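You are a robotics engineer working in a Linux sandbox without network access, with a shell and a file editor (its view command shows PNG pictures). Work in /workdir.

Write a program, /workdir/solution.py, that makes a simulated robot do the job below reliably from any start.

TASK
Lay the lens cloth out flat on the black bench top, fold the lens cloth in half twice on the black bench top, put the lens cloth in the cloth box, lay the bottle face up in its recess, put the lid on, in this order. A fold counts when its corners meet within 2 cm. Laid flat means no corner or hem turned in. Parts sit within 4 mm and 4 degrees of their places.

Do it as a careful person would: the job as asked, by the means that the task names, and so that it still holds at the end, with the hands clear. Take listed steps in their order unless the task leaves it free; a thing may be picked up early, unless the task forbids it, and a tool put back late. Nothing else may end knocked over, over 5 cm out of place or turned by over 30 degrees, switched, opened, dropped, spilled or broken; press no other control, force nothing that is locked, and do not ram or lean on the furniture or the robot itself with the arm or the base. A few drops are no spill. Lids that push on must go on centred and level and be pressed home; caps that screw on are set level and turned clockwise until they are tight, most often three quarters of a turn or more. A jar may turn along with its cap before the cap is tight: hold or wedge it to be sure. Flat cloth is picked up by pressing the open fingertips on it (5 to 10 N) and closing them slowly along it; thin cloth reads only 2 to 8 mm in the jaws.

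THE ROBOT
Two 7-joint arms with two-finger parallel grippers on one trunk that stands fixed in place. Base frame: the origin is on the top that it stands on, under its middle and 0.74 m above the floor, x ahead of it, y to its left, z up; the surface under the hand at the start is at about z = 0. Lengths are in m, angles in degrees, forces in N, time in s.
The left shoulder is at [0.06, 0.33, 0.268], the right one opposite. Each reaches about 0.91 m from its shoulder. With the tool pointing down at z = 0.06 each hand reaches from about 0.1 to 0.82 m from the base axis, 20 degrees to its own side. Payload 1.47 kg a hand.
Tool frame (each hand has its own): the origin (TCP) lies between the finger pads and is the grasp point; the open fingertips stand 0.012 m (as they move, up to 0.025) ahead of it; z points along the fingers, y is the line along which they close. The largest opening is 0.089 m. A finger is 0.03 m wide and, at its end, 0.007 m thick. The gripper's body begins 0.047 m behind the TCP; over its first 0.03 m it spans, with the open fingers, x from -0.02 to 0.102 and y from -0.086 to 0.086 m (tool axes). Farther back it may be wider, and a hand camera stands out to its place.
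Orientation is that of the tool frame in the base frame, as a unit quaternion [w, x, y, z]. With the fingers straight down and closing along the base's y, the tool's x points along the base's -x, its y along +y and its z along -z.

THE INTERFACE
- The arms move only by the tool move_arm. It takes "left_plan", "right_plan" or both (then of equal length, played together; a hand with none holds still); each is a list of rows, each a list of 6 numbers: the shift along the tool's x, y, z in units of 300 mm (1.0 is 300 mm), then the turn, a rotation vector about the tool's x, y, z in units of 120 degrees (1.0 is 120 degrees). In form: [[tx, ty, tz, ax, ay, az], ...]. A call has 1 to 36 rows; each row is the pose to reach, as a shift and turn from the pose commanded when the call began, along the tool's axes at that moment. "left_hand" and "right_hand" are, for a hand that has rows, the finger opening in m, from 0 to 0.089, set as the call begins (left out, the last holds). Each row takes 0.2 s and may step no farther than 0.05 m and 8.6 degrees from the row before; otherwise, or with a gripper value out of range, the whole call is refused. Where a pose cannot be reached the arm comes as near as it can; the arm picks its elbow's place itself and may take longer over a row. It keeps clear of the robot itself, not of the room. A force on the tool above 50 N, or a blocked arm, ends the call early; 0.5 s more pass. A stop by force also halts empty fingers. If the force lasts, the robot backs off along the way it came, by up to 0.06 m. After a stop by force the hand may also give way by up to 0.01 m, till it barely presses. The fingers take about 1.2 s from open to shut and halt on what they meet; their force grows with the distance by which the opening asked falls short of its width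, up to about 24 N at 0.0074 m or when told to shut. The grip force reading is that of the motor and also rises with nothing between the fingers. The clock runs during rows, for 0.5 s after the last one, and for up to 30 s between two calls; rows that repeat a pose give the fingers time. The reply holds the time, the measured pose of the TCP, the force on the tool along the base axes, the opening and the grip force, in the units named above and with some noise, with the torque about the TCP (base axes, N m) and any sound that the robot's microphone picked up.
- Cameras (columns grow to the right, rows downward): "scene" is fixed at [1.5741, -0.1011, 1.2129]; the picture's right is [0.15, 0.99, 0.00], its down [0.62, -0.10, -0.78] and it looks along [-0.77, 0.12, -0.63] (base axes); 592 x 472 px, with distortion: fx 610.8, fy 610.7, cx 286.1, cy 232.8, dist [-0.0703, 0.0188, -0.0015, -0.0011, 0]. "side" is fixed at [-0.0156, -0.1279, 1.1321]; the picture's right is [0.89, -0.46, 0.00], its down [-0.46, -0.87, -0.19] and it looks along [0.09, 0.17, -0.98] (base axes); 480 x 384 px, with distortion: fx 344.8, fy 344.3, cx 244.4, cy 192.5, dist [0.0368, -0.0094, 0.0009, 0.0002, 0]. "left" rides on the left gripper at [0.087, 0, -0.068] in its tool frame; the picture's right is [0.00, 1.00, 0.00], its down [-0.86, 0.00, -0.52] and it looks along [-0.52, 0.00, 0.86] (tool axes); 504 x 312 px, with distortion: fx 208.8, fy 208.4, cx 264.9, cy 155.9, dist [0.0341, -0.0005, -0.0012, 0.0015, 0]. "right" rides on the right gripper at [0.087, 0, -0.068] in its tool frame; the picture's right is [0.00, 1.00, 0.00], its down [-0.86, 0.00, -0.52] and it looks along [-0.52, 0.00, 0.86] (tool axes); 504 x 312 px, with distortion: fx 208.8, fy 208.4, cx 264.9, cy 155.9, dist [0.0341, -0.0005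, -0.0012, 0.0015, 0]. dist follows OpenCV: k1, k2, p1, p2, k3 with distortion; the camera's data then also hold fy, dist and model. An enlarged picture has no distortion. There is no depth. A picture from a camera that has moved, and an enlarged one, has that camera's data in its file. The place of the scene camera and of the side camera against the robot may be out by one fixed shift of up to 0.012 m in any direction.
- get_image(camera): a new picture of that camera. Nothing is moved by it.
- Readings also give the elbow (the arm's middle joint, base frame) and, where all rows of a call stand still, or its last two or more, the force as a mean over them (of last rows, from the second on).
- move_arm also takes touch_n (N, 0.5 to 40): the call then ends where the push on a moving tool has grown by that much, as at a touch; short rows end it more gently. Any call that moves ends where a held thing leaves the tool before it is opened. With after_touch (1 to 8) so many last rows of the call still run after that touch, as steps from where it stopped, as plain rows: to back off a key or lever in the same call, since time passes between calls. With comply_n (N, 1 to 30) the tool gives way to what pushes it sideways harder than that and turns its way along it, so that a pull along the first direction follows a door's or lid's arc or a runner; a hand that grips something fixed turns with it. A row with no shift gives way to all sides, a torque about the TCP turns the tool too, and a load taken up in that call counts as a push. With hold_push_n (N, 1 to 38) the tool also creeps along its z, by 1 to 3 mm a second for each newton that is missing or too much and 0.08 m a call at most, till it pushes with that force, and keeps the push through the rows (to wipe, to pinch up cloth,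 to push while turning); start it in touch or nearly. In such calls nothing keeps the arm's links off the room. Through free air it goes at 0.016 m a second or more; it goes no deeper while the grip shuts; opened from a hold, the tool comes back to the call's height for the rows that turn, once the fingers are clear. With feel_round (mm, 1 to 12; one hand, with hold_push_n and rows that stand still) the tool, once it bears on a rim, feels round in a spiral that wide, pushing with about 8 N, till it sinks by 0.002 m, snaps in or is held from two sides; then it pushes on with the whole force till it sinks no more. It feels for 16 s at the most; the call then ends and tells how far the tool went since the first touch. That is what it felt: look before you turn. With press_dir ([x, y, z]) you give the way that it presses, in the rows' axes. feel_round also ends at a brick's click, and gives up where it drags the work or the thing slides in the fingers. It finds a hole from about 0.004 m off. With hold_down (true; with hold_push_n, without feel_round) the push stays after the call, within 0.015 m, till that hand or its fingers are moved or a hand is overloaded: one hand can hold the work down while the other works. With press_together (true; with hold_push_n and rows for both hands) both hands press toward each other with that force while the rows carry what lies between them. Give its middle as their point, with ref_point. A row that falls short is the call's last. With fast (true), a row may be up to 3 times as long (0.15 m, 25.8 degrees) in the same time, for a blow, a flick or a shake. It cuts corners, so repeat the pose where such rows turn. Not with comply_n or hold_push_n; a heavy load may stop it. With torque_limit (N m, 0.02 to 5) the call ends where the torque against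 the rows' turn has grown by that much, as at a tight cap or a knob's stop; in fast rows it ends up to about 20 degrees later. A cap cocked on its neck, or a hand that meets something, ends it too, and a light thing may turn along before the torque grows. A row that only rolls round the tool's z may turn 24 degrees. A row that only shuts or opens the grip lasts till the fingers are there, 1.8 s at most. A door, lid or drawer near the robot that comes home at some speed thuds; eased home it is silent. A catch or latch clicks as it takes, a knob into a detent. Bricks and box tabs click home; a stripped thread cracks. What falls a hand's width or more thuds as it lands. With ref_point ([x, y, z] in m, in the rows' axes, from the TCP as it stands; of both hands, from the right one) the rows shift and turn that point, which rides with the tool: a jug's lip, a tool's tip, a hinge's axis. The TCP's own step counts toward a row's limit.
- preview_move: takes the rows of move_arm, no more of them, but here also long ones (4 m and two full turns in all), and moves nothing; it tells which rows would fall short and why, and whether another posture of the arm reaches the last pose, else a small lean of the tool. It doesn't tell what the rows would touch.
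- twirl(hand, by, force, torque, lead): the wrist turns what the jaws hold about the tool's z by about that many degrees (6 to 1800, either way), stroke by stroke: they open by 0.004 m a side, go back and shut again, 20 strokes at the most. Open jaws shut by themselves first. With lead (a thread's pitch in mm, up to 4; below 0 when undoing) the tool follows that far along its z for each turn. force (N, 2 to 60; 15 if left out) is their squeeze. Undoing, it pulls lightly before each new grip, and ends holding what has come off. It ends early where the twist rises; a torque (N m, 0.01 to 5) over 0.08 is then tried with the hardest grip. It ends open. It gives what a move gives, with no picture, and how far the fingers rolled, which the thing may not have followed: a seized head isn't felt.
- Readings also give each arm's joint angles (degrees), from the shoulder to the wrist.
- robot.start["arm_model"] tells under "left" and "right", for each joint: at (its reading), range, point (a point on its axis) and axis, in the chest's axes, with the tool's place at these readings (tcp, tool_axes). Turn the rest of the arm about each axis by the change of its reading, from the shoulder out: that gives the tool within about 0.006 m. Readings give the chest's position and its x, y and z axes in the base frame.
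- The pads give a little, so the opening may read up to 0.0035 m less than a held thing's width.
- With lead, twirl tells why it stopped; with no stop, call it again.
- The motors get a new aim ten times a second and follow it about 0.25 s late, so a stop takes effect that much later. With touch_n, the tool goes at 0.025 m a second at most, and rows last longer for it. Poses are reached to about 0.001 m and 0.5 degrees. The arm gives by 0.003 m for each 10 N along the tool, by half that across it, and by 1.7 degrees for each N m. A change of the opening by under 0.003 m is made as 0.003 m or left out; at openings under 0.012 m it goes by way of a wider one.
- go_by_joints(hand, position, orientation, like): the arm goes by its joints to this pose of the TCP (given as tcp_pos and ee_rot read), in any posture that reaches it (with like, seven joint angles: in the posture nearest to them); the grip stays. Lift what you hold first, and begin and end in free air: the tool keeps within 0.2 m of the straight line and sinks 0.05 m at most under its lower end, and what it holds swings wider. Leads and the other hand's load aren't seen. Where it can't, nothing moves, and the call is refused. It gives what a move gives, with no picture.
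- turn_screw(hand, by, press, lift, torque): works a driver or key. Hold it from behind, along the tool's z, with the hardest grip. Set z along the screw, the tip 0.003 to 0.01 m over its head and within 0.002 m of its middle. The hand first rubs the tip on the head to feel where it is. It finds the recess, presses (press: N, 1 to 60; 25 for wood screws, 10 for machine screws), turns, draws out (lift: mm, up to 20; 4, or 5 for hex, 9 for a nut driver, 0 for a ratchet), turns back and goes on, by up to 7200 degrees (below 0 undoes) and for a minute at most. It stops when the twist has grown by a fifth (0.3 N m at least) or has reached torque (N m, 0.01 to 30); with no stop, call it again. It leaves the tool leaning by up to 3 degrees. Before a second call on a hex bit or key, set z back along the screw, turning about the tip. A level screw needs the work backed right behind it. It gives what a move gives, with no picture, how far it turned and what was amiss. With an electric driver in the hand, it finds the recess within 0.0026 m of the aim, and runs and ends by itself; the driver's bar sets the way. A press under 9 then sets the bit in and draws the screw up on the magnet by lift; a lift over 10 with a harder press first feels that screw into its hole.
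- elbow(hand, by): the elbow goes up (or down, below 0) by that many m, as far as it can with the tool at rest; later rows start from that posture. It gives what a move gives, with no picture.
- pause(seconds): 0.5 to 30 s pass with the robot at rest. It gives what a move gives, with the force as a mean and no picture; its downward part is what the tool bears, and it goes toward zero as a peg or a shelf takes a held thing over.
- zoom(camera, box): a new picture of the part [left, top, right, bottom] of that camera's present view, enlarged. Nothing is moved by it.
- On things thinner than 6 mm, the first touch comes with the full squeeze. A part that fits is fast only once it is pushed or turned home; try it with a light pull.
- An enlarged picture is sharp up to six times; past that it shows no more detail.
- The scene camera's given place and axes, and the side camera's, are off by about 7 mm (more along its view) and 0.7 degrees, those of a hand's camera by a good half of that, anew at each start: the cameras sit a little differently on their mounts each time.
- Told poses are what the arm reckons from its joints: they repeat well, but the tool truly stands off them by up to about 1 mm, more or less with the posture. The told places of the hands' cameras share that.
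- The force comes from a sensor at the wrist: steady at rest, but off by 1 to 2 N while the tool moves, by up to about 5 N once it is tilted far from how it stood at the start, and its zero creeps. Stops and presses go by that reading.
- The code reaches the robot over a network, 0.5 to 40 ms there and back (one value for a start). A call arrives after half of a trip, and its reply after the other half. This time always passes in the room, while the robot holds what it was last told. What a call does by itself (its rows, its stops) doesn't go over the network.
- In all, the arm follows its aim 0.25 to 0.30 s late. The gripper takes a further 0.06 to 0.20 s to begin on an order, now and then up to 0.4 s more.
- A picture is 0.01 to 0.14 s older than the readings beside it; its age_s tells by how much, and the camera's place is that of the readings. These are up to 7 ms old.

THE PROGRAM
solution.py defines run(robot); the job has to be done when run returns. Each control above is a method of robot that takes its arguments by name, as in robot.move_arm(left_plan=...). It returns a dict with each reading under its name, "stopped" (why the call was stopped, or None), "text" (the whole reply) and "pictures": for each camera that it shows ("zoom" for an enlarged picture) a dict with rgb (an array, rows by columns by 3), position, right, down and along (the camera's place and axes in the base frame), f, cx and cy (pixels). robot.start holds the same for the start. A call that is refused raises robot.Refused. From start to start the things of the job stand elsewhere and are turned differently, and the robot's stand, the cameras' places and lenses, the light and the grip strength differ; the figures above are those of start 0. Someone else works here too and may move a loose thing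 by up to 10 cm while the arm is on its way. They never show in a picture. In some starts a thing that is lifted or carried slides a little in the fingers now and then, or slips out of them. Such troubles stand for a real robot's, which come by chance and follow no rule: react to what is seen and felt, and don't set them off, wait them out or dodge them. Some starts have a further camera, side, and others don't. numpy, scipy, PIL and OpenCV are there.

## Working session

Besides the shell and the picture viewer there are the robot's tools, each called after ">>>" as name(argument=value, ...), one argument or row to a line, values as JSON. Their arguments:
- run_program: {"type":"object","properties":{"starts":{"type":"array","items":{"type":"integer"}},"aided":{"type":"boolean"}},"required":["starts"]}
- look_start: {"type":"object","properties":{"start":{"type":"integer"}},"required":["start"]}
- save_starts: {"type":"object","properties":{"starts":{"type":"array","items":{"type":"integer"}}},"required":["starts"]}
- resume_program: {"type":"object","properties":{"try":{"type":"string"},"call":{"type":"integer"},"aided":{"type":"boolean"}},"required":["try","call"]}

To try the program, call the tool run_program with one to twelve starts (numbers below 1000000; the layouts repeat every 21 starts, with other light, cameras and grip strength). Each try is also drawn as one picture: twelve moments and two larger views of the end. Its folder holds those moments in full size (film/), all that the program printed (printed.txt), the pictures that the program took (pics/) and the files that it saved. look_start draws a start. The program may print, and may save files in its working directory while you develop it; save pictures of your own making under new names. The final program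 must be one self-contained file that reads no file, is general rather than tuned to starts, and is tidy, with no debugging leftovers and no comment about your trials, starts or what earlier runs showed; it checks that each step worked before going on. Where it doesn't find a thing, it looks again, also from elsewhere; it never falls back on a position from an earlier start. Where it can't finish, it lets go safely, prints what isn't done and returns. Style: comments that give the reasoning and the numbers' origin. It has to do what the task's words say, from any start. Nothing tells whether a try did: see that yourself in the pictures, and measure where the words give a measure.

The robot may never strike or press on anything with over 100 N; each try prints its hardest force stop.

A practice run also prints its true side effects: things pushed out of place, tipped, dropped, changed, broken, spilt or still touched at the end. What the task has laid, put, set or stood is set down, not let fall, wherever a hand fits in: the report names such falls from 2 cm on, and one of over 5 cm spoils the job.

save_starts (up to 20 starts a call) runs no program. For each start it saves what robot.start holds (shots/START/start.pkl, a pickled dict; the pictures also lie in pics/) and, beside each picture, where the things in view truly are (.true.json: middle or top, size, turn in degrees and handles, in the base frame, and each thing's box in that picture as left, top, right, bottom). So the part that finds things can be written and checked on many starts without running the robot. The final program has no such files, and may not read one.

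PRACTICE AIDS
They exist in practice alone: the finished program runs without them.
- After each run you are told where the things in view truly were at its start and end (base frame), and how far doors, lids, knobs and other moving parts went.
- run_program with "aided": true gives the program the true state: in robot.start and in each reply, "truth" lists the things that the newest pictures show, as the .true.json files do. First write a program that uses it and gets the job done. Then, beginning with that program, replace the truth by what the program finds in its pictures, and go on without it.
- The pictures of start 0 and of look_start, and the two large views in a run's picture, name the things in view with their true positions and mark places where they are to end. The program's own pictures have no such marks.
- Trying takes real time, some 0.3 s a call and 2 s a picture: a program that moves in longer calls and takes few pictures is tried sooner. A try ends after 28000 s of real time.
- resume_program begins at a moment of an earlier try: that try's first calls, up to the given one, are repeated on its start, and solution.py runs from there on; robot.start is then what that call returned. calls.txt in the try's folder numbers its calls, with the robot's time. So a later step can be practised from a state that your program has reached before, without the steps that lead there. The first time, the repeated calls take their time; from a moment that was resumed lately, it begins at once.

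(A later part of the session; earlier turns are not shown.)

```bash
cd /workdir && cat src/60_job.py && cat src/80_run.py
```

```text
# ---------------------------------------------------------------------- job
PATIENCE = 2200    # seconds after which a cloth that is not yet flat is given up
EMPTY = 0.001      # shut jaws read less than this only with nothing between them

OUT = 0.07         # the cloth is laid down so far ahead of its place, and then drawn back over the bench's edge

# How far inside a tip the fingers close, and from what opening. A small bite gets a single
# layer most often, a larger one holds more surely.
BITES = ((0.016, 0.04), (0.022, 0.05), (0.025, 0.07), (0.035, 0.06))
# A pinch leaves a crease. One across a tip makes that curl, whereas the hem keeps one along itself flat.
HEM_BITES = ((0.023, 0.042), (0.022, 0.05), (0.025, 0.07))


class Job:
    def __init__(self, robot):
        self.arms = Arms(robot)
        self.eyes = Eyes(self.arms)
        self.porter = Porter(self.arms, self.eyes)
        self.things = self.arms.things
        self.place = None
        self.surprises = 0
        self.last_spread = None

    # ------------------------------------------------------------ getting ready
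    def survey(self):
        arms, eyes = self.arms, self.eyes
        for hand, thing in (("left", BOX), ("right", LID)):
            self.park()
            self.things[thing] = eyes.calibrate(hand, thing, eyes.find(hand, thing).frame)
        self.porter.locate(BOTTLE, "right")

    @property
    def lane(self):
        """The y along which the folded cloth lies: there both hands can clamp it at the bench's edge."""
        return min(-0.06, self.place[1] + 0.02)

    def make_room(self):
        """Chooses the place for the flat cloth, and moves the bottle and the lid out of its way."""
        # That place is at the bench's front edge, clear of the box, and as nearly between the
        # shoulders as that allows, because both hands must work close to them.
        box_edge = corners_of(self.things[BOX], *BOX.size[:2])[:, 1].min()
        self.place = np.array([BENCH_FRONT - CLOTH / 2 - 0.01, min(0.0, box_edge - CLOTH / 2 - 0.04)])
        left, right = self.place[1] + CLOTH / 2 + 0.07, min(self.place[1] - CLOTH / 2 - 0.07, self.lane - 0.17)
        zone = (np.array([self.place[0] + 0.02, (left + right) / 2, 0]), (CLOTH + 0.11, left - right))
        lid_aside = np.array([0.385, right - LID.width / 2 - 0.01, 0])
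        lid_goes = apart(self.things[LID], LID.size, *zone) < -0.005
        taken = [zone] + [(lid_aside, np.add(LID.size, 0.02))] * int(lid_goes)

        def clear(frame, gap=0.0):
            return all(apart(frame, BOTTLE.size, *area) > gap for area in taken)

        bottle = self.things[BOTTLE]
        if not clear(bottle):
            # The room that is left lies round the right column; the bench ends 0.955 right of the box.
            arm = self.arms.arm["right"]
            spots = [np.r_[arm.shoulder[:2] + radius * towards(heading), heading + askew] for radius in (0.16, 0.19, 0.22)
                     for heading in range(-90, 91, 10) for askew in (0, bottle[2] - arm.heading(bottle))]
            spots = [spot for spot in spots if spot[1] > self.things[BOX][1] - 0.88 and clear(spot, 0.01)
                     and apart(spot, BOTTLE.size, self.things[LID], LID.size) > 0.01]
            self.porter.shift(BOTTLE, sorted(spots, key=lambda spot: dist(spot[:2], bottle[:2])), clear)
        if lid_goes:
            self.porter.shift(LID, [lid_aside], lambda frame: apart(frame, LID.size, *zone) > -0.005)

    def take_stock(self):
        """Someone has moved something: measures all things anew, and clears the cloth's place again."""
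        self.surprises += 1
        for hand, thing in (("right", LID), ("right", BOTTLE), ("left", BOX)):
            self.porter.locate(thing, hand)
        self.make_room()

    # ------------------------------------------------------------ handling cloth
    def holds(self, *hands):
        return self.arms.rehearsing or all(EMPTY < self.arms.opening(h) < 0.012 for h in hands)

    def see_cloth(self, xy=None, height=0.44):
        """The outline of the whole cloth, seen from above."""
        looks = [("right", self.place if xy is None else xy)] + [(h, np.array(place)) for h in HANDS for place in SEARCH[h][:2]]
        for hand, place in looks:
            try:
                for _ in range(4):
                    self.arms.park(other(hand))
                    view = self.eyes.look(hand, place, height, 0.26, 0)
                    if self.surprises < 2 and not self.porter.accounts_for(view):
                        self.take_stock()
                        continue
                    outline = Outline(view)
                    if outline.true.mean() > 0.97 or dist(outline.middle, place) < 0.03:
                        if outline.share < 0.08:  # half of what the tightest heap covers
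                            raise Trouble("that yellow patch is too small")
                        return outline
                    place = outline.middle
            except Trouble as trouble:
                print(f"looking for the cloth: {trouble}")
        raise Trouble("the cloth is not to be seen")

    def _closing_yaw(self, hand, xy, inward, later=0):
        """Closing along inward, with the cloth towards the other hand's side if the wrist allows that,
        now and when it has turned on by later."""
        yaws = inward + 90 * SIDE[hand] + np.array([0, 180])
        rolls = wrap(yaws - self.arms.arm[hand].heading(xy))
        return yaws[np.argmin(np.maximum(np.maximum(abs(rolls), abs(rolls + later)), 125))]

    def pinch(self, spots, opening):
        """Presses the open fingertips on the cloth ({hand: (xy, yaw)}), closes them slowly, and lifts
        a little. Returns whether all hands hold."""
        arms = self.arms
        poses = {h: arms.grasp_pose(h, xy, yaw) for h, (xy, yaw) in spots.items()}
        hands = list(poses)
        arms.move({h: [raised(q, 0.09), raised(q, 0.04)] for h, q in poses.items()}, grip=opening)
        arms.move({h: raised(q, 0.02) for h, q in poses.items()}, exact=True, touch_n=4)
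        arms.grip(hands, opening, rest=2, hold_push_n=8)
        for narrower in (0.03, 0.014, 0.0):
            self._squeeze(hands, narrower, hold_push_n=8)
        # A finger that drags on the bare bench spends part of the squeeze; a second try gets it all.
        weak = [h for h in hands if arms.now[h + "_grip_force"] < 12 and self.holds(h)]
        if weak:
            self._squeeze(weak, 0.009)
            self._squeeze(weak, 0.0)
        try:
            arms.rise(hands, 0.05)
        except Slip:
            return False
        return self.holds(*hands)

    def _squeeze(self, hands, opening, **options):
        try:
            self.arms.grip(hands, opening, **options)
        except Slip:  # cloth that bunches up between the fingers is taken for a loss
            self.arms.grip(hands, opening, **options)

    def take(self, hand, tip, bites=BITES, turn=0, later=0):
        """Pinches the cloth at that tip, closing along its bisector or, turned by 45 degrees, across
        one of its hems. The wrist is left free to turn on by later. Returns the tip as it was last seen."""
        for bite, opening in bites:
            yaw = self._closing_yaw(hand, tip.xy, tip.inward + turn, later)
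            view = self.eyes.look(hand, tip.xy, 0.21, 0.09, yaw)
            if not self.arms.rehearsing:
                closer = Outline(view).farthest(tip.inward + 180, tip.xy)
                if dist(closer.xy, tip.xy) > 0.041:
                    raise Trouble("the cloth has moved")
                tip = closer if abs(wrap(closer.inward - tip.inward)) < 25 else closer._replace(inward=tip.inward)
            xy = tip.xy + bite * towards(tip.inward + turn) + 0.014 * bool(turn) * towards(tip.inward - turn)
            if self.pinch({hand: (xy, self._closing_yaw(hand, xy, tip.inward + turn, later))}, opening):
                return tip
            self.let_go(hand)
        raise Trouble("the cloth could not be pinched")

    def let_go(self, *hands):
        self.arms.grip(hands, 0.04)
        self.arms.rise(hands, 0.12, fast=True)

    def wipe_off(self, ways):
        """Lets go and strokes the pinched fold out, each hand along its bearing."""
        arms = self.arms
        arms.grip(list(ways), 0.03)
        strokes = {}
        for h in ways:
            stroke = [arms.arm[h].eased(shifted(arms.at(h), t * towards(ways[h]))) for t in np.linspace(0, 0.035, 4)]
            strokes[h] = [raised(q, touch_height(q, 0.03) + 0.003) for q in stroke]
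        arms.move(strokes)
        arms.rise(list(ways), 0.12, fast=True)

    def pull(self, reading="force"):
        """How hard the cloth pulls the hands together."""
        if self.arms.rehearsing:
            return 0.0
        between = unit(self.arms.at("left")[:3] - self.arms.at("right")[:3])
        return np.subtract(self.arms.now["right_" + reading], self.arms.now["left_" + reading]) @ between / 2

    def lift_slack(self, *stops):
        """Moves both hands through these poses, in which a cloth that is rightly held stays slack."""
        for poses in stops:
            self.arms.move(poses)
            if self.pull() > 4:  # twice the sensor's error
                raise Trouble("there is too little cloth between the hands")

    def stretch(self, pair, first, last):
        """Parts the hands (pair(half span) gives their poses) until the cloth pulls, which it does all at
        once. Returns half the span at which it was last slack."""
        forces = []
        for half in np.arange(first, last, 0.005):
            self.arms.move(pair(half), rest=2)
            forces.append(self.pull("mean force"))
            if forces[-1] > min(forces[0] + 0.9, 2.5):
                break
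        if not self.holds(*HANDS):
            raise Slip("the cloth has slipped")
        return half - 0.005

    # ------------------------------------------------------------ laying it flat
    def pinchable(self, hand, xy):
        """Whether that hand can get its fingers down there, clear of the other things."""
        if xy[0] > BENCH_FRONT or self.arms.arm[other(hand)].radius(xy) < COLUMN_BERTH:
            return False
        if any(outside(xy[None], frame, *thing.size[:2])[0] < 0.03 for thing, frame in self.things.items()):
            return False
        return 0.17 < self.arms.arm[hand].radius(xy) < 0.70 and np.hypot(*xy) > 0.14

    def fetch(self, outline, hand, thing, alongs, acrosses):
        """If the cloth lies on that thing, the hand lifts it off at one of these places. Returns whether it did."""
        arms, frame = self.arms, self.things[thing]
        spots = [frame[:2] + along * towards(frame[2]) + across * towards(frame[2] + 90) for along, across in product(alongs, acrosses)]
        depths = [cv2.pointPolygonTest(outline.points.astype(np.float32), tuple(spot), True) for spot in spots]

        def lift(spot):
            yaw = arms.arm[hand].yaw_near(spot, frame[2], 180)
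            arms.park(other(hand))
            arms.hop(hand, arms.arm[hand].eased(pose(spot, 0.14, yaw)))
            with arms.working_on(thing):
                if not self.pinch({hand: (spot, yaw)}, 0.04):
                    self.let_go(hand)
                    raise Slip("the cloth could not be pinched")
                arms.rise([hand], 0.38, step=0.02)

        for i in np.argsort(-np.minimum(depths, 0.03), kind="stable"):
            if depths[i] > 0.01 and arms.can(lift, spots[i]):
                lift(spots[i])
                return True
        return False

    def first_hold(self, outline, preferred):
        """Takes the cloth by its most outstanding tip, or from the box or the lid. Returns the hand that has it."""
        if self.fetch(outline, "left", BOX, COMPARTMENT + np.array([0, -0.05, 0.05]), (0, -0.05, 0.05)):
            return "left"
        choices = [(dist(tip.xy, outline.middle) - 0.001 * tip.angle - 0.1 * abs(self.arms.arm[h].radius(tip.xy) - 0.4)
                    + 0.05 * (h == preferred), h, tip)
                   for tip in outline.tips(170) for h in HANDS if self.pinchable(h, tip.xy + 0.02 * towards(tip.inward))]
        for _, hand, tip in sorted(choices, key=lambda choice: -choice[0]):
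            try:
                self.arms.park(other(hand))
                self.take(hand, tip)
                return hand
            except Trouble as trouble:
                print(f"taking the cloth: {trouble}")
                self.recover()
        if self.fetch(outline, "right", LID, (0.06, -0.06, 0.11, -0.11), (0, 0.04, -0.04, 0.075, -0.075)):  # clear of its knob
            return "right"
        raise Trouble("no tip of the cloth is in reach")

    def drape(self, hand, top=0.47):
        """Lets the cloth hang from the hand at that height and trails it down on the bench, so that
        what hung lowest, which is a corner, becomes its tail."""
        arms, y, side = self.arms, self.place[1], SIDE[hand]
        way = [pose((0.37, y + side * (out - 1.3 * (0.47 - top))), z) for out, z in ((0.08, 0.32), (0.24, 0.17), (0.34, 0.095)) if z < top - 0.1]
        way.insert(0, pose((0.37, y - side * 0.14), top))
        here = arms.at(hand)
        arms.move({hand: [raised(here, max(here[2], 0.12)), raised(way[0], max(here[2], 0.25))]})
        arms.move({hand: way[0]}, step=0.016, rest=3)  # slowly, or it leaves the bench swinging
        arms.move({hand: way[1:]})
        if not self.holds(hand):
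            raise Slip("the cloth has slipped")

    def trail(self, hand):
        """Drapes the cloth. Returns its outline, the index of its tail in that, and the line from the hand to the tail."""
        for top in (0.47, 0.33):
            self.drape(hand, top)
            outline = Outline(self.eyes.look(other(hand), np.array([0.36, self.place[1] - SIDE[hand] * 0.03]), 0.38, 0.25, 0))
            tail = int(np.argmax(np.linalg.norm(outline.points - self.arms.at(hand)[:2], axis=1)))
            axis = outline.points[tail] - self.arms.at(hand)[:2]
            print("trail", hand, round(np.linalg.norm(axis), 3))
            if np.linalg.norm(axis) > 0.23:  # a shorter bundle has come down beside the cloth's place
                break
            self.arms.park(other(hand))
        return outline, tail, axis

    def unfurl(self, outline):
        """From any state to one with a free hem. One hand gets a corner, the other a point on a hem near
        the opposite corner. The cloth hangs folded along the line between them; as that misses the
        diagonal, the larger part juts out with two neighbouring corners when it is laid down.
        Returns where the first hand's corner lies."""
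        arms = self.arms
        keeper = "right" if self.place[1] > -0.04 else "left"  # it will end the farther from its column
        hand = self.first_hold(outline, other(keeper))
        for trails in range(6):
            outline, tail, axis = self.trail(hand)
            length = np.linalg.norm(axis)
            # only from a corner does the cloth trail much longer than a hem
< truncated lines 278-338 >
...g = corners[hand], arms.arm[hand], -SIDE[hand] * (90 + 45 * way)
            later = wrap(hanging - tip.inward) + arm.heading(tip.xy) - arm.heading((x, y + 0.14 * SIDE[hand]))
            tip = self.take(hand, tip, HEM_BITES if turns[hand] else BITES, turns[hand], later)
            yaws[hand] = arms.at(hand)[3] + wrap(hanging - tip.inward)
            if abs(yaws[hand] - arm.heading((x, y + 0.14 * SIDE[hand]))) > 170:
                raise Barred(f"the {hand} wrist cannot turn so far")
            if arms.rehearsing and awkwardness(arms.at(hand)[4:], arms.at(hand)[3]) > 27:
                raise Barred("a hand that leans so far would miss the cloth")

        def pair(half, ahead=0.05, z=0.345):
            # close to the shoulders the wrists lean forward, side by side
            lean = np.clip((0.06 - ahead) * 700 * z, 0, 42)
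            return {h: pose((x + ahead, y + half * SIDE[h]), z, yaws[h], (lean, 0)) for h in HANDS}

        def go(*stops, **options):
            arms.move({h: [pair(half, *stop)[h] for stop in stops] for h in HANDS}, **options)

        # the hem swings round its middle, so that the hands keep their distance
        half = 0.125 if all(turns.values()) else 0.115
        hem = arms.at("left")[:2] - arms.at("right")[:2]
        stops = [{h: raised(arms.at(h), 0.09) for h in HANDS}]
        for t in (1 / 3, 2 / 3, 1):
            blend = {h: (1 - t) * stops[0][h] + t * pair(half, 0.04, 0.2)[h] for h in HANDS}
            middle = (blend["left"][:2] + blend["right"][:2]) / 2
            reach = ((1 - t) * min(np.hypot(*hem) / 2, 0.133) + t * half) * towards(90 + (1 - t) * wrap(bearing(hem) - 90))
            stops.append({h: np.r_[middle + SIDE[h] * reach, blend[h][2:]] for h in HANDS})
        self.lift_slack(*stops, pair(half))
        half = self.stretch(pair, half, 0.155)
        if way == 1:
            # The lower hem touches down on a shallow slope, as long as the arms allow, so that the bench
            # strokes its corners outwards. From there the hands come down at 45 degrees, so the cloth is laid
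            # without sliding; then they draw it taut and let its corners drop beyond the edge, provided that
            # enough of it trails behind to keep it on the bench.
            back = next((back for back in (-0.215, -0.195) if arms.can(go, (back, 0.335), (back + 0.01, 0.31))), -0.175)
            go((back, 0.335), step=0.025, rest=4)
            go((back + 0.01, 0.31), (-0.075, 0.272), step=0.02)
            go((0.025, 0.172), step=0.035)
            trails = arms.rehearsing or any(Outline(self.eyes.snap(h)).points[:, 0].min() < x - 0.07 for h in HANDS)
            go(*([(0.15, 0.047), (0.125 + OUT, 0.03)] if trails else [(0.125, 0.036)]), step=0.035)
            return self.let_go(*HANDS)
        # The cloth is let down before the bench and drawn up over its edge.
        go((0.215, 0.345), step=0.025, rest=3)
        go((0.215, 0.13), (0.15, 0.07), (-0.02, 0.045), (OUT - 0.125, 0.032), step=0.03)
        outward = {h: 135 * SIDE[h] for h in HANDS}
        if arms.can(self.wipe_off, outward):
            self.wipe_off(outward)
        else:
            self.let_go(*HANDS)

    def press(self, hand, q, opening, force):
        """Sets the fingertips on the cloth at q and presses. The last millimetres go slowly, as the bench is hard."""
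        arms, z = self.arms, touch_height(q, opening)
        if dist(arms.at(hand)[:2], q[:2]) > 0.05:
            arms.hop(hand, arms.arm[hand].eased(raised(q, 0.12)))
        if arms.at(hand)[2] > z + 0.02:
            arms.move({hand: [raised(q, 0.06), raised(q, z + 0.02)]}, grip=opening, rest=3)
            arms.move({hand: raised(q, z + 0.005)}, exact=True, touch_n=2)
        arms.move({hand: raised(q, z - 0.005)}, exact=True, step=0.0015, touch_n=2)
        arms.grip([hand], opening, rest=1, hold_push_n=force)

    def slide(self, hand, q, opening, by):
        """Draws the cloth over the bench, under fingertips that press on it at q."""
        self.press(hand, q, opening, 4)
        self.arms.move({hand: shifted(self.arms.at(hand), by)}, step=0.008, exact=True, hold_push_n=4)
        self.arms.rise([hand], 0.12)

    def upright(self, hand, xy, inward):
        """A pose at xy in which the flat ends of both fingers bear on the cloth, one behind the other along inward."""
        q = self.arms.grasp_pose(hand, xy, self._closing_yaw(hand, xy, inward))
        if np.hypot(*q[4:]) > 5:
            raise Trouble("a leaning hand would rumple the corner")
        return q

    def tease(self, hand, tip, by):
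        """Flattens a ridge behind a corner: the edge of the shut fingers pins the tip and draws it out by that much."""
        outward = towards(tip.inward + 180)
        self.slide(hand, self.upright(hand, tip.xy + 0.002 * outward, tip.inward), 0.0, by * outward)

    def knead(self, hand, corner, inward, depth):
        """Flattens a tip that curls up. The cloth keeps a sharp crease until it is creased the other way: so the
        outer finger strokes the tip down and pins it, and the fingers raise a ridge at that depth and smooth it out."""
        arms = self.arms
        q = self.upright(hand, corner + depth * towards(inward), inward)
        hover = raised(q, touch_height(q, 0.04) + 0.005)
        behind = shifted(hover, 0.06 * towards(inward))  # clear of a tip that has flipped right over
        arms.hop(hand, raised(behind, 0.12))
        arms.move({hand: [raised(behind, 0.045), behind]}, grip=0.04, rest=1)
        arms.move({hand: hover}, exact=True, step=0.012)
        self.press(hand, q, 0.04, 5)
        for opening in (0.012, 0.046):
            self._squeeze([hand], opening, hold_push_n=5)
        arms.rise([hand], 0.12)

    def withdraw(self, hand):
        """Opens the hand where it is, draws it back along its fingers and parks it."""
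        arms = self.arms
        if arms.opening(hand) < 0.02:
            arms.grip([hand], 0.03)
        if arms.at(hand)[2] < 0.09:
            back = arms.at(hand) + np.r_[arms.frame(hand)[1].apply([0, 0, -0.045]), 0, 0, 0]
            column = arms.arm[other(hand)]
            back = shifted(back, max(COLUMN_BERTH + 0.02 - column.radius(back), 0) * towards(column.heading(back)))
            arms.move({hand: [back, raised(back, 0.12)]}, step=0.02)
        arms.park(hand)

    def recover(self):
        """Clears the hands away. Cloth that hangs from them stays with one hand, which lays it on the bench."""
        bearers = [h for h in HANDS if self.holds(h) and self.arms.at(h)[2] > 0.07][:1]
        steps = [(self.withdraw, h) for h in HANDS if h not in bearers]
        steps += [(step, h) for h in bearers for step in (self.drape, self.withdraw)]
        for step, hand in steps + [(self.withdraw, h) for h in HANDS]:  # one hand may have been in the other's way
            try:
                step(hand)
            except Trouble as trouble:
                print(f"clearing the {hand} hand: {trouble}")

    def park(self):
        try:
            self.arms.park("right", "left")
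        except Trouble:
            self.arms.park("left", "right")

    def by_either_hand(self, hands, action, *args):
        """Does the action with the first of these hands that is free to. Returns whether one was."""
        for hand in hands:
            self.arms.park(other(hand))
            if self.arms.can(action, hand, *args):
                try:
                    action(hand, *args)
                    return True
                except Barred:
                    self.withdraw(hand)
        return False

    def inspect(self, outline, corner, inward):
        """The true tip at that corner of the outline, and its height. From over the cloth's middle a raised tip
        seems farther out than it is; a close view from another side shows by how much."""
        yaw = self._closing_yaw("right", corner, inward)
        try:
            outlines = outline, Outline(self.eyes.look("right", corner, 0.21, 0.08, yaw, yaw + 180))
        except Barred:
            outlines = outline, outline
        tips = [o.farthest(inward + 180, corner).xy for o in outlines]
        slants = [(tip - o.eye[:2]) / o.eye[2] for tip, o in zip(tips, outlines)]
        base = slants[0] - slants[1]
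        height = max(0, (tips[0] - tips[1]) @ base / max(base @ base, 0.1))
        return Tip(tips[1] - height * slants[1], inward, 90), height

    def tend(self, outline, fit, tries, ease):
        """Looks closely at each corner, and mends the first that needs it, though not more than twice by the same
        means. Returns None if it has touched one, else the corners' flaws (1 is as much as a fold can bear)."""
        flaws = []
        for corner in fit.corners:
            inward, which = bearing(fit.frame[:2] - corner), tuple(corner > fit.frame[:2])
            self.arms.park("left")
            tip, height = self.inspect(outline, corner, inward)
            short = (tip.xy - corner) @ towards(inward)
            print("corner", corner, round(short * 1000), round(height * 1000))
            # A raised tip goes on curling when it is lifted. On the right it will come to lie underneath and turn in.
            flaws.append(max(short / 0.011, (short + height) / (0.015 if which[1] else 0.012)) / ease)
            curled = height > 0.0065 or short > 0.02
            tries[which, curled] += flaws[-1] > 0.85
            if flaws[-1] > 0.85 and tries[which, curled] <= 2:
                depth = 0.026 if (short > 0.02) == (tries[which, curled] == 2) else 0.033  # a large flap is creased farther in
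                mend = (self.knead, corner, inward, depth) if curled else (self.tease, tip, short - 0.001)
                if self.by_either_hand(HANDS[::-1], *mend):
                    return None
        return np.array(flaws)

    def draw(self, outline, by):
        """Draws the cloth that far over the bench, by the side that goes ahead, so that it stays flat.
        Returns whether a hand was free to."""
        offsets = outline.points - outline.middle
        in_line = np.abs(offsets @ left_of(unit(by))) < 0.04
        lead = outline.middle + ((offsets[in_line] @ unit(by)).max() - 0.05) * unit(by)
        by = by + 0.008 * unit(by)  # what the cloth lags behind the fingers

        def pull(hand):
            end = self.arms.grasp_pose(hand, lead + by, bearing(by) + 180)
            self.slide(hand, shifted(end, -by), 0.07, by)

        return self.by_either_hand(HANDS[::1 if lead[1] < 0 else -1], pull)

    def bring_in(self, outline, fit, tries):
        """Draws the cloth back from the bench's edge or, if it lies open, to its place. Returns whether it did."""
        by = self.place - fit.frame[:2]
        if outline.points[:, 0].max() > BENCH_FRONT - 0.002:
            near = outline.points[np.abs(outline.points[:, 1] - outline.middle[1]) < 0.04, 0].min()
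            back = np.clip(near - self.place[0] + CLOTH / 2, 0.012, 0.12)
            by = np.array([-back, np.clip(self.place[1] - outline.middle[1], -back / 3, back / 3)])
        elif outline.share < 0.88 or np.hypot(*by) < 0.025 + 0.015 * tries["draw"]:
            return False
        tries["draw"] += 1
        return tries["draw"] <= 4 and self.draw(outline, by)

    def lay_anew(self, outline, fit, flaws, sure):
        """Spreads the cloth by its most promising hem. sure: where a true corner is known to lie, or None.
        Returns whether there was a hem."""
        nearly_flat = outline.share > 0.88
        if nearly_flat:
            tips = [Tip(outline.nearest(corner), bearing(fit.frame[:2] - corner), 90) for corner in fit.corners]
            flaws = 20 * np.clip(flaws - 0.7, 0, 2)
        else:
            tips = [tip for tip in outline.tips(130) if tip.angle > 30]
            known = [sure is not None and dist(tip.xy, sure) < 0.05 for tip in tips]
            flaws = [0 if certain else abs(tip.angle - 90) + 10 for tip, certain in zip(tips, known)]
            tips = [tip._replace(angle=45) if certain else tip for tip, certain in zip(tips, known)]  # it lies doubled
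        self.park()
        for corners, kind in self.hems(tips, flaws, nearly_flat):
            if kind == (-1, 0) and outline.share < 0.65:
                continue  # that is no hem, but the fold by which it was laid down
            if self.arms.can(self.spread, corners, kind[0]):
                print("way", *kind)
                self.last_spread = kind
                self.spread(corners, kind[0])
                return True
        return False

    def flatten(self):
        """Works until the cloth lies flat. Returns its frame."""
        sure, share_before, spreads, tries = None, 0.5, 0, Counter()
        for _ in range(90):
            if self.arms.now["time"] > PATIENCE:
                break
            try:
                outline = self.see_cloth()
                fit = outline.fit(CLOTH, CLOTH)
                print(f"share {outline.share:.2f} stray {fit.stray:.3f} {(fit.gaps*1000).round()} {(fit.excess*1000).round()}")
                if self.bring_in(outline, fit, tries):
                    continue
                # A corner that is turned in by as little as 2 cm leaves a gap of 14 mm.
                flaws = fit.gaps / 0.011
                if fit.gaps.max() < 0.03 and max(fit.stray, *np.abs(fit.excess)) < 0.022:
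                    ease = min(1 + 0.04 * spreads, 1.35)  # each handling leaves creases of its own
                    flaws = self.tend(outline, fit, tries, ease)
                    if flaws is None:
                        continue
                    if max(flaws) < 1 and max(fit.stray / 0.009, *np.abs(fit.excess) / 0.013) < ease:
                        return fit.frame
                # Spreading goes on as long as it opens the cloth further, but not for ever.
                spreads += 1
                promising = sure is not None or (outline.share > min(0.75, share_before + 0.05) and spreads % 9 > 0)
                known, sure, share_before, tries = sure, None, outline.share, Counter()
                if not (promising and self.lay_anew(outline, fit, flaws, known)):
                    sure, self.last_spread = self.unfurl(outline), None
            except Trouble as trouble:
                print(f"laying the cloth flat: {trouble}")
                self.recover()
        raise Trouble("the cloth would not lie flat")




def run(robot):
    job = Folder(robot)
    steps = [("finding the things", job.survey), ("making room", job.make_room),
             ("laying out, folding and packing the cloth", job.pack_cloth),
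             ("packing the bottle", job.pack_bottle), ("putting the lid on", job.close_box)]
    for done, (_, step) in enumerate(steps):
        try:
            step()
        except (Trouble, Unsafe, robot.Refused) as trouble:
            print(f"Stopped, as {trouble}. Not done: {'; '.join(name for name, _ in steps[done:])}.")
            break
    with suppress(Unsafe):
        job.recover()
```

```bash
cd /workdir && sed -n 272,342p src/60_job.py; cat src/40_cloth.py; cat dev/f5.py; cat dev/full.py; cat dev/devlog.py
```

```text
        keeper = "right" if self.place[1] > -0.04 else "left"  # it will end the farther from its column
        hand = self.first_hold(outline, other(keeper))
        for trails in range(6):
            outline, tail, axis = self.trail(hand)
            length = np.linalg.norm(axis)
            # only from a corner does the cloth trail much longer than a hem
            if hand == keeper and length > (0.35 if trails < 2 else 0.27):
                break
            self.let_go(hand)
            arms.park(hand)
            hand = other(hand)
            # A short trail is still bundled up. With both fingers well on it, the pinch gets its top layer only.
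            self.take(hand, outline.tip(tail), BITES if length > 0.2 else BITES[::-1])
        else:
            raise Trouble("the cloth stays bundled up")
        beside = (tail + np.r_[-80:-55, 55:80]) % len(outline.points)
        sideways = np.abs((outline.points[beside] - outline.points[tail]) @ left_of(unit(axis)))
        self.take(other(hand), outline.tip(beside[np.argmax(sideways)]), bites=BITES[1:])
        apex = 35 * SIDE[hand]
        middle = self.place - [0.055, 0.03 * (hand == "left")]

        def pair(half, ahead=0.19, z=0.32):
            return {h: pose(middle + ahead * towards(0.6 * apex) + half * towards(apex + 90 * SIDE[h]), z, apex) for h in HANDS}

        self.lift_slack({h: [raised(arms.at(h), 0.14), pair(0.13)[h]] for h in HANDS})
        half = self.stretch(pair, 0.13, 0.21)
        print("diagonal", round(2 * half, 3))
        # Corners that touch down on the bench turn under, so they are let down before it and drawn up over its edge.
        course = ((0.28, 0.32), (0.28, 0.18), (0.19, 0.10), (0.01, 0.06), (-0.015, 0.04))
        arms.move({h: [pair(half, ahead, z)[h] for ahead, z in course] for h in HANDS}, step=0.035)
        self.let_go(*HANDS)
        return arms.at(hand)[:2]

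    def hems(self, tips, flaws, nearly_flat):
        """The hems to lift the cloth by, the best first, each as ({hand: corner}, (way, quarter turns)). The cloth keeps the
        same face up, or the pinched corners would be left turned over: so it is laid towards the robot
        (way -1) or away from it (way 1) as it lies beyond the hem or before it. The corners that end at
        the front pass over the bench's edge, which cures most flaws."""
        choices = []
        for (i, left), (k, right) in permutations(enumerate(tips), 2):
            ahead = wrap(bearing(left.xy - right.xy) - 90)
            corners = {"left": left, "right": right}
            if not (0.22 < dist(left.xy, right.xy) < 0.335 and abs(ahead) < 115
                    and all(self.pinchable(h, tip.xy + 0.02 * towards(tip.inward)) for h, tip in corners.items())):
                continue
            cramped = sum(max(0, 0.2 - self.arms.arm[h].radius(tip.xy)) for h, tip in corners.items())
            short = max(0, (0.305 if nearly_flat else 0.26) - dist(left.xy, right.xy))  # it may end in a fold, not in a corner
            held = flaws[i] + flaws[k]
            free = sum(flaws) - held
            for way, left_over in {1: 0.2 * held + 0.3 * flaws[k] + 0.7 * free, -1: 25 + held + 0.1 * free}.items():
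                askew = [abs(wrap(tip.inward - ahead + SIDE[h] * (90 + 45 * way))) for h, tip in corners.items()]
                if max(askew) < 34:
                    kind = way, round(ahead / 90)
                    cost = (left_over if nearly_flat else held) + 0.3 * sum(askew) + 0.03 * abs(ahead) + 200 * cramped + (1000 if nearly_flat else 500) * short
                    choices.append((cost + 25 * (kind == self.last_spread), corners, kind))  # what has just failed comes late
        return [choice[1:] for choice in sorted(choices, key=lambda choice: choice[0])]

    def spread(self, corners, way):
        """Lifts the cloth by two corners so that it hangs open, and lays it down."""
        arms = self.arms
        # A hem that is pinched along itself hangs doubled, and only falls open beyond the bench's edge.
        yaws, turns = {}, {h: -45 * SIDE[h] * (way == 1 and abs(tip.angle - 90) < 20) for h, tip in corners.items()}
        x, y = self.place
        self.park()
        for hand in sorted(HANDS, key=lambda h: corners[h].xy[0]):
            # a hand that turned the long way round would wind the cloth about its fingers
            tip, arm, hanging = corners[hand], arms.arm[hand], -SIDE[hand] * (90 + 45 * way)
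            later = wrap(hanging - tip.inward) + arm.heading(tip.xy) - arm.heading((x, y + 0.14 * SIDE[hand]))
            tip = self.take(hand, tip, HEM_BITES if turns[hand] else BITES, turns[hand], later)
            yaws[hand] = arms.at(hand)[3] + wrap(hanging - tip.inward)
            if abs(yaws[hand] - arm.heading((x, y + 0.14 * SIDE[hand]))) > 170:
# -------------------------------------------------------------------- cloth
CLOTH = 0.315  # the length of a hem


class Outline:
    """The cloth's outline on the bench, anticlockwise, with a point for each millimetre.
    Folds inside it hardly show, so all judgements go by the outline alone."""

    def __init__(self, view, z=0.002):
        patches = view.patches(is_yellow, z, 0.0006)
        if not patches:
            raise Trouble("the cloth is not in view")
        self.area, edge, true = patches[0]
        self.eye = view.position
        ring = view.on_plane(edge, z)
        if cv2.contourArea(ring.astype(np.float32), True) < 0:
            ring, true = ring[::-1], true[::-1]
        ring = gaussian_filter1d(ring, 1, axis=0, mode="wrap")
        way = np.r_[0, np.cumsum(np.linalg.norm(np.roll(ring, -1, axis=0) - ring, axis=1))][:-1]
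        marks = np.arange(0, way[-1], 0.001)
        self.points = np.c_[np.interp(marks, way, ring[:, 0]), np.interp(marks, way, ring[:, 1])]
        self.true = np.interp(marks, way, true) > 0.5
        self.middle = (self.points.min(axis=0) + self.points.max(axis=0)) / 2
        self.share = self.area / CLOTH ** 2

    def bends(self, reach=25):
        """For each point the inner angle and its bisector, judged over so many mm to each side."""
        back, on = (np.roll(self.points, k, axis=0) - self.points for k in (reach, -reach))
        onward = np.degrees(np.arctan2(on[:, 1], on[:, 0]))
        angles = (np.degrees(np.arctan2(back[:, 1], back[:, 0])) - onward) % 360
        return angles, wrap(onward + angles / 2)

    def tip(self, index):
        angles, inward = self.bends()
        return Tip(self.points[index], inward[index], angles[index])

    def nearest(self, xy):
        return self.points[np.argmin(np.linalg.norm(self.points - xy, axis=1))]

    def farthest(self, direction, near):
        """The tip that reaches farthest that way within 4 cm of near; on a plain edge, the nearest point."""
        away = np.linalg.norm(self.points - near, axis=1)
        return self.tip(int(np.argmax(self.points @ towards(direction) - 0.25 * away - (away > 0.04) - ~self.true)))

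    def tips(self, widest=135):
        """The outline's tips, in order."""
        angles = self.bends()[0]
        sharpest = minimum_filter1d(angles, 61, mode="wrap")
        return [self.tip(i) for i in np.flatnonzero((angles == sharpest) & (angles < widest) & self.true)]

    def fit(self, length, width):
        """How well the outline fits a piece of about that size. Old creases shorten the cloth and skew it
        a little, so each of the four sides is fitted by itself, starting from the best rectangle."""
        middle, (a, b), yaw = cv2.minAreaRect(self.points.astype(np.float32))
        on_bench = self.true & (self.points[:, 0] < BENCH_FRONT - 0.004)
        if (~on_bench).sum() > 100:  # a part hangs over the edge
            middle = (self.points[:, 0].min() + width / 2, middle[1])
        edge = self.points[on_bench if on_bench.sum() > 100 else slice(None)][::3]
        frame = least_squares(lambda f: outside(edge, f, length, width), np.r_[middle, yaw + 90 * (a < b)],
                              loss="soft_l1", f_scale=0.003, x_scale=[.001, .001, .5]).x
        rectangle = corners_of(frame, length, width)

        def misses(corners):
            return np.max([(a - edge) @ left_of(unit(b - a)) for a, b in zip(corners, np.roll(corners, -1, axis=0))], axis=0)

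        corners = least_squares(lambda x: np.r_[misses(x.reshape(4, 2)), 0.3 * (x - rectangle.ravel())], rectangle.ravel(),
                                loss="cauchy", f_scale=0.002, x_scale=0.001).x.reshape(4, 2)
        sides = np.linalg.norm(corners - np.roll(corners, -1, axis=0), axis=1)
        return Fit(frame, corners, np.abs(misses(corners)).max(), np.array([dist(self.nearest(c), c) for c in corners]),
                   sides - [length, width, length, width])


Tip = namedtuple("Tip", "xy inward angle")
# stray: how far the outline leaves the sides; gaps: how far it stays from each corner; excess: by how much each side is too long
Fit = namedtuple("Fit", "frame corners stray gaps excess")


def main(r):
    J=resume(r); A=J.arms
    END['left']=0.02
    f=J.see_cloth().fit(CLOTH,CLOTH).frame
    sq=J._squeeze
    def squeeze(hands,o,**k):
        if o==0.03: J.eyes.snap('left',A.at('left')[:3]*[1,1,0],0.07)
        sq(hands,o,**k); J.eyes.snap('left',A.at('left')[:3]*[1,1,0],0.07); print('w',o,A.opening('left'),A.opening('right'))
    J._squeeze=squeeze
    p=J.pinch
    def pinch(*a):
        x=p(*a); J.eyes.snap('left',A.at('left')[:3]*[1,1,0],0.07); return x
    J.pinch=pinch
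    J.first_fold(f)
    o=J.see_cloth(np.array([0.3425,J.lane]),0.42); fit=o.fit(CLOTH,HALF); print('fit',round(fit.stray,4),(fit.gaps*1000).round(),(fit.excess*1000).round()); stack(r,'f1')
CAP=1400
def instrument(J):
    r=J.arms.robot
    watch(J,['unfurl','spread','tend','knead','tease','draw','take_stock','first_fold','second_fold','stow','pack_bottle','close_box'])
    f0=J.check_fold
    def chk(*a):
        if 'lens cloth' in r.truth:
            c=TC(r); D=np.linalg.norm(c[:,None]-c[None],axis=2)
            m=np.sort(D,axis=1)[:,1].max() if a[1]>0.2 else D.max()
            print('TRUE miss %.3f'%m); log(c)
        return f0(*a)
    J.check_fold=chk
def main(r):
    J=Folder(r); J.survey(); instrument(J)
    J.make_room(); save(J)
    J.pack_cloth(); J.pack_bottle(); J.close_box(); J.recover()
    print('DONE',r.n,r.t)
# ---- development only
import time, pickle, builtins
np.set_printoptions(precision=3, suppress=True, linewidth=200)
_log=open('log.txt','w',buffering=1)
def log(*a): builtins.print(*a,file=_log)
CAP=1e9
class Spy:
    def __init__(s,robot):
        s._r=robot; s.start=dict(robot.start); s.Refused=robot.Refused; s.t0=time.time(); s.n=0; s.truth={}; s.k=0; s.t=0
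        if 'arm_model' not in s.start:
            s.start['arm_model']=ARM_MODEL
        s._truth(s.start)
    def _truth(s,r):
        for t in r.get('truth') or []:
            if 'centre' in t: s.truth[t['name']]=t
    def __getattr__(s,name):
        def call(**kw):
            if s.t>CAP: raise SystemError('cap')
            r=getattr(s._r,name)(**kw); s.n+=1; s._truth(r); s.t=r.get('time',s.t)
            hs=[h for h in HANDS if h+'_plan' in kw or kw.get('hand')==h]
            log('[#%d %.0fs real %.0f] %s'%(s.n,s.t,time.time()-s.t0,name),{k:(len(v) if k.endswith('plan') else v) for k,v in kw.items() if k not in('position','orientation','like','hand')})
            if name!='preview_move':
              for h in hs:
                w,x,y,z=r[h+'_ee_rot']
                log('    ',h,pose_of(r[h+'_tcp_pos'],Rot.from_quat([x,y,z,w])),'F',r[h+'_force'],'w',r[h+'_gripper_width'],r[h+'_grip_force'],'j',[int(x) for x in r[h+'_joint angles']])
            extra=[l for l in r['text'].split('\n') if not l.startswith(('time:','left_','right_','chest','left joints allow','right joints allow','stops so far','hardest press'))]
            if extra and hs: log('   !!',extra)
            if name=='zoom': s.keep(kw['camera'],r['pictures']['zoom'])
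            return r
        return call
    def cloth(s):
        t=s.truth.get('lens cloth')
        if t: log('   cloth',t['own_corners'],t['lies_open'],'top',t['top_z'])
        return t
    def keep(s,name,pic,marks=(),z=0.):
        t=s.cloth(); im=pic['rgb'].copy()
        if t:
            for i,u in enumerate(project(pic,t['own_corners'])):
                if np.abs(u).max()<3000:
                    cv2.putText(im,str(i),(int(u[0])+3,int(u[1])),0,0.6,(255,0,0),2); cv2.circle(im,(int(u[0]),int(u[1])),2,(255,0,0),-1)
        for m in marks:
            u=project(pic,[m[0],m[1],z]); cv2.circle(im,(int(u[0]),int(u[1])),5,(0,0,255),2)
        s.k=s.n
        cv2.imwrite('s%03d_%s.png'%(s.k,name),im[:,:,::-1])
        pickle.dump((pic,dict(s.truth)),open('s%03d_%s.pkl'%(s.k,name),'wb'))
ARM_MODEL= {'left': {'at': [69.17, -42.2, -40.83, 129.87, -26.18, 85.11, -141.07], 'range': [[-175.0, 175.0], [-116.0, 118.0], [-175.0, 175.0], [-3.0, 181.0], [-175.0, 175.0], [-95.0, 178.0], [-175.0, 175.0]], 'point': [[0.06, 0.33, 0.0], [0.06, 0.33, 0.0], [-0.01, 0.514, 0.2171], [0.0326, 0.4987, 0.2438], [0.3241, 0.3071, 0.284], [0.3241, 0.3071, 0.284], [0.3833, 0.2593, 0.1871]], 'axis': [[0.0, 0.0, -1.0], [0.9347, 0.3555, 0.0], [0.2388, -0.6278, -0.7408], [0.535, 0.7217, -0.4392], [-0.7751, 0.6262, 0.0848], [0.6285, 0.7778, 0.0004], [-0.0006, -0.0001, 1.0]], 'slides': [False, False, False, False, False, False, False], 'tcp': [0.3833, 0.2593, 0.0373], 'tool_axes': [[-1.0, 0.0002, -0.0006], [0.0002, 1.0, 0.0001], [0.0006, 0.0001, -1.0]]}, 'right': {'at': [50.14, -17.7, -12.27, 114.66, -3.75, 82.61, -141.08], 'range': [[-175.0, 175.0], [-116.0, 118.0], [-175.0, 175.0], [-3.0, 181.0], [-175.0, 175.0], [-95.0, 178.0], [-175.0, 175.0]], 'point': [[0.06, -0.33, 0.0], [0.06, -0.33, 0.0], [0.0029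, -0.3984, 0.2792], [0.0428, -0.368, 0.2948], [0.318, -0.1524, 0.3278], [0.318, -0.1524, 0.3278], [0.3772, -0.1046, 0.2308]], 'axis': [[0.0, 0.0, 1.0], [-0.7676, 0.641, 0.0], [-0.1948, -0.2333, 0.9527], [-0.6202, 0.7817, 0.0646], [0.7718, 0.6229, -0.1276], [-0.6281, 0.7781, -0.0003], [0.001, 0.0004, -1.0]], 'slides': [False, False, False, False, False, False, False], 'tcp': [0.3774, -0.1045, 0.081], 'tool_axes': [[-1.0, 0.0002, -0.001], [0.0002, 1.0, 0.0004], [0.001, 0.0004, -1.0]]}}

def project(pic,X):
    d=(np.asarray(X,float)-pic['position'])@np.array([pic['right'],pic['down'],pic['along']]).T
    z=np.maximum(d[...,2],1e-6)
    return np.stack([pic['cx']+pic['f']*d[...,0]/z,pic['cy']+pic['f']*d[...,1]/z],-1)
def run(robot):
    try: main(Spy(robot))
    except Exception as e:
        import traceback; log(traceback.format_exc()); builtins.print('EXC',repr(e)[:100])
def print(*a):
    log('PRINT',*a)
    if not str(a[0]).startswith(('corner','share','trail','diagonal','clamp','end','high','fold ','stowed','seated')) and a[0]!='fold': builtins.print(*a,end=' | ')
def save(J): pickle.dump((J.eyes.error,J.eyes.cast,(J.things[BOX],J.things[LID],J.things[BOTTLE],J.place)),open('err.pkl','wb'))
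def resume(r):
    J=Folder(r); e,c,t=STATE
    J.eyes.error={k:np.array(v) for k,v in e.items()}; J.eyes.cast={k:np.array(v) for k,v in c.items()}
    J.things[BOX],J.things[LID],J.things[BOTTLE],J.place=[np.array(x) for x in t]; save(J)
    return J
def watch(J,names):
    r=J.arms.robot
    for n in names:
        def w(n=n,f=getattr(J,n)):
            def g(*a,**k):
                if not J.arms.rehearsing: log('BEGIN',n,r.n); builtins.print('%s#%d'%(n,r.n),end=' ')
                return f(*a,**k)
            return g
        setattr(J,n,w())
    f0=J.see_cloth
    def see(*a,**k):
        o=f0(*a,**k); t=r.truth.get('lens cloth')
        if t: log('STATE',r.n,t['lies_open'])
        return o
    J.see_cloth=see
def TC(r): return np.array(r.truth['lens cloth']['own_corners'])
def side(r,p,rad=0.14,tag=None):
    pic=r.start['pictures']['scene'] if 'scene' in r.start['pictures'] else r.get_image(camera='scene')['pictures']['scene']
    u=project(pic,p); d=pic['f']*rad/dist(pic['position'],p)
    r.zoom(camera='scene',box=[int(u[0]-d),int(u[1]-d),int(u[0]+d),int(u[1]+d)])
def stack(r,tag):
    c=TC(r); print(tag,'#%d'%r.n,(c*1000).round().astype(int).tolist(),'top',r.truth['lens cloth']['top_z'])
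```

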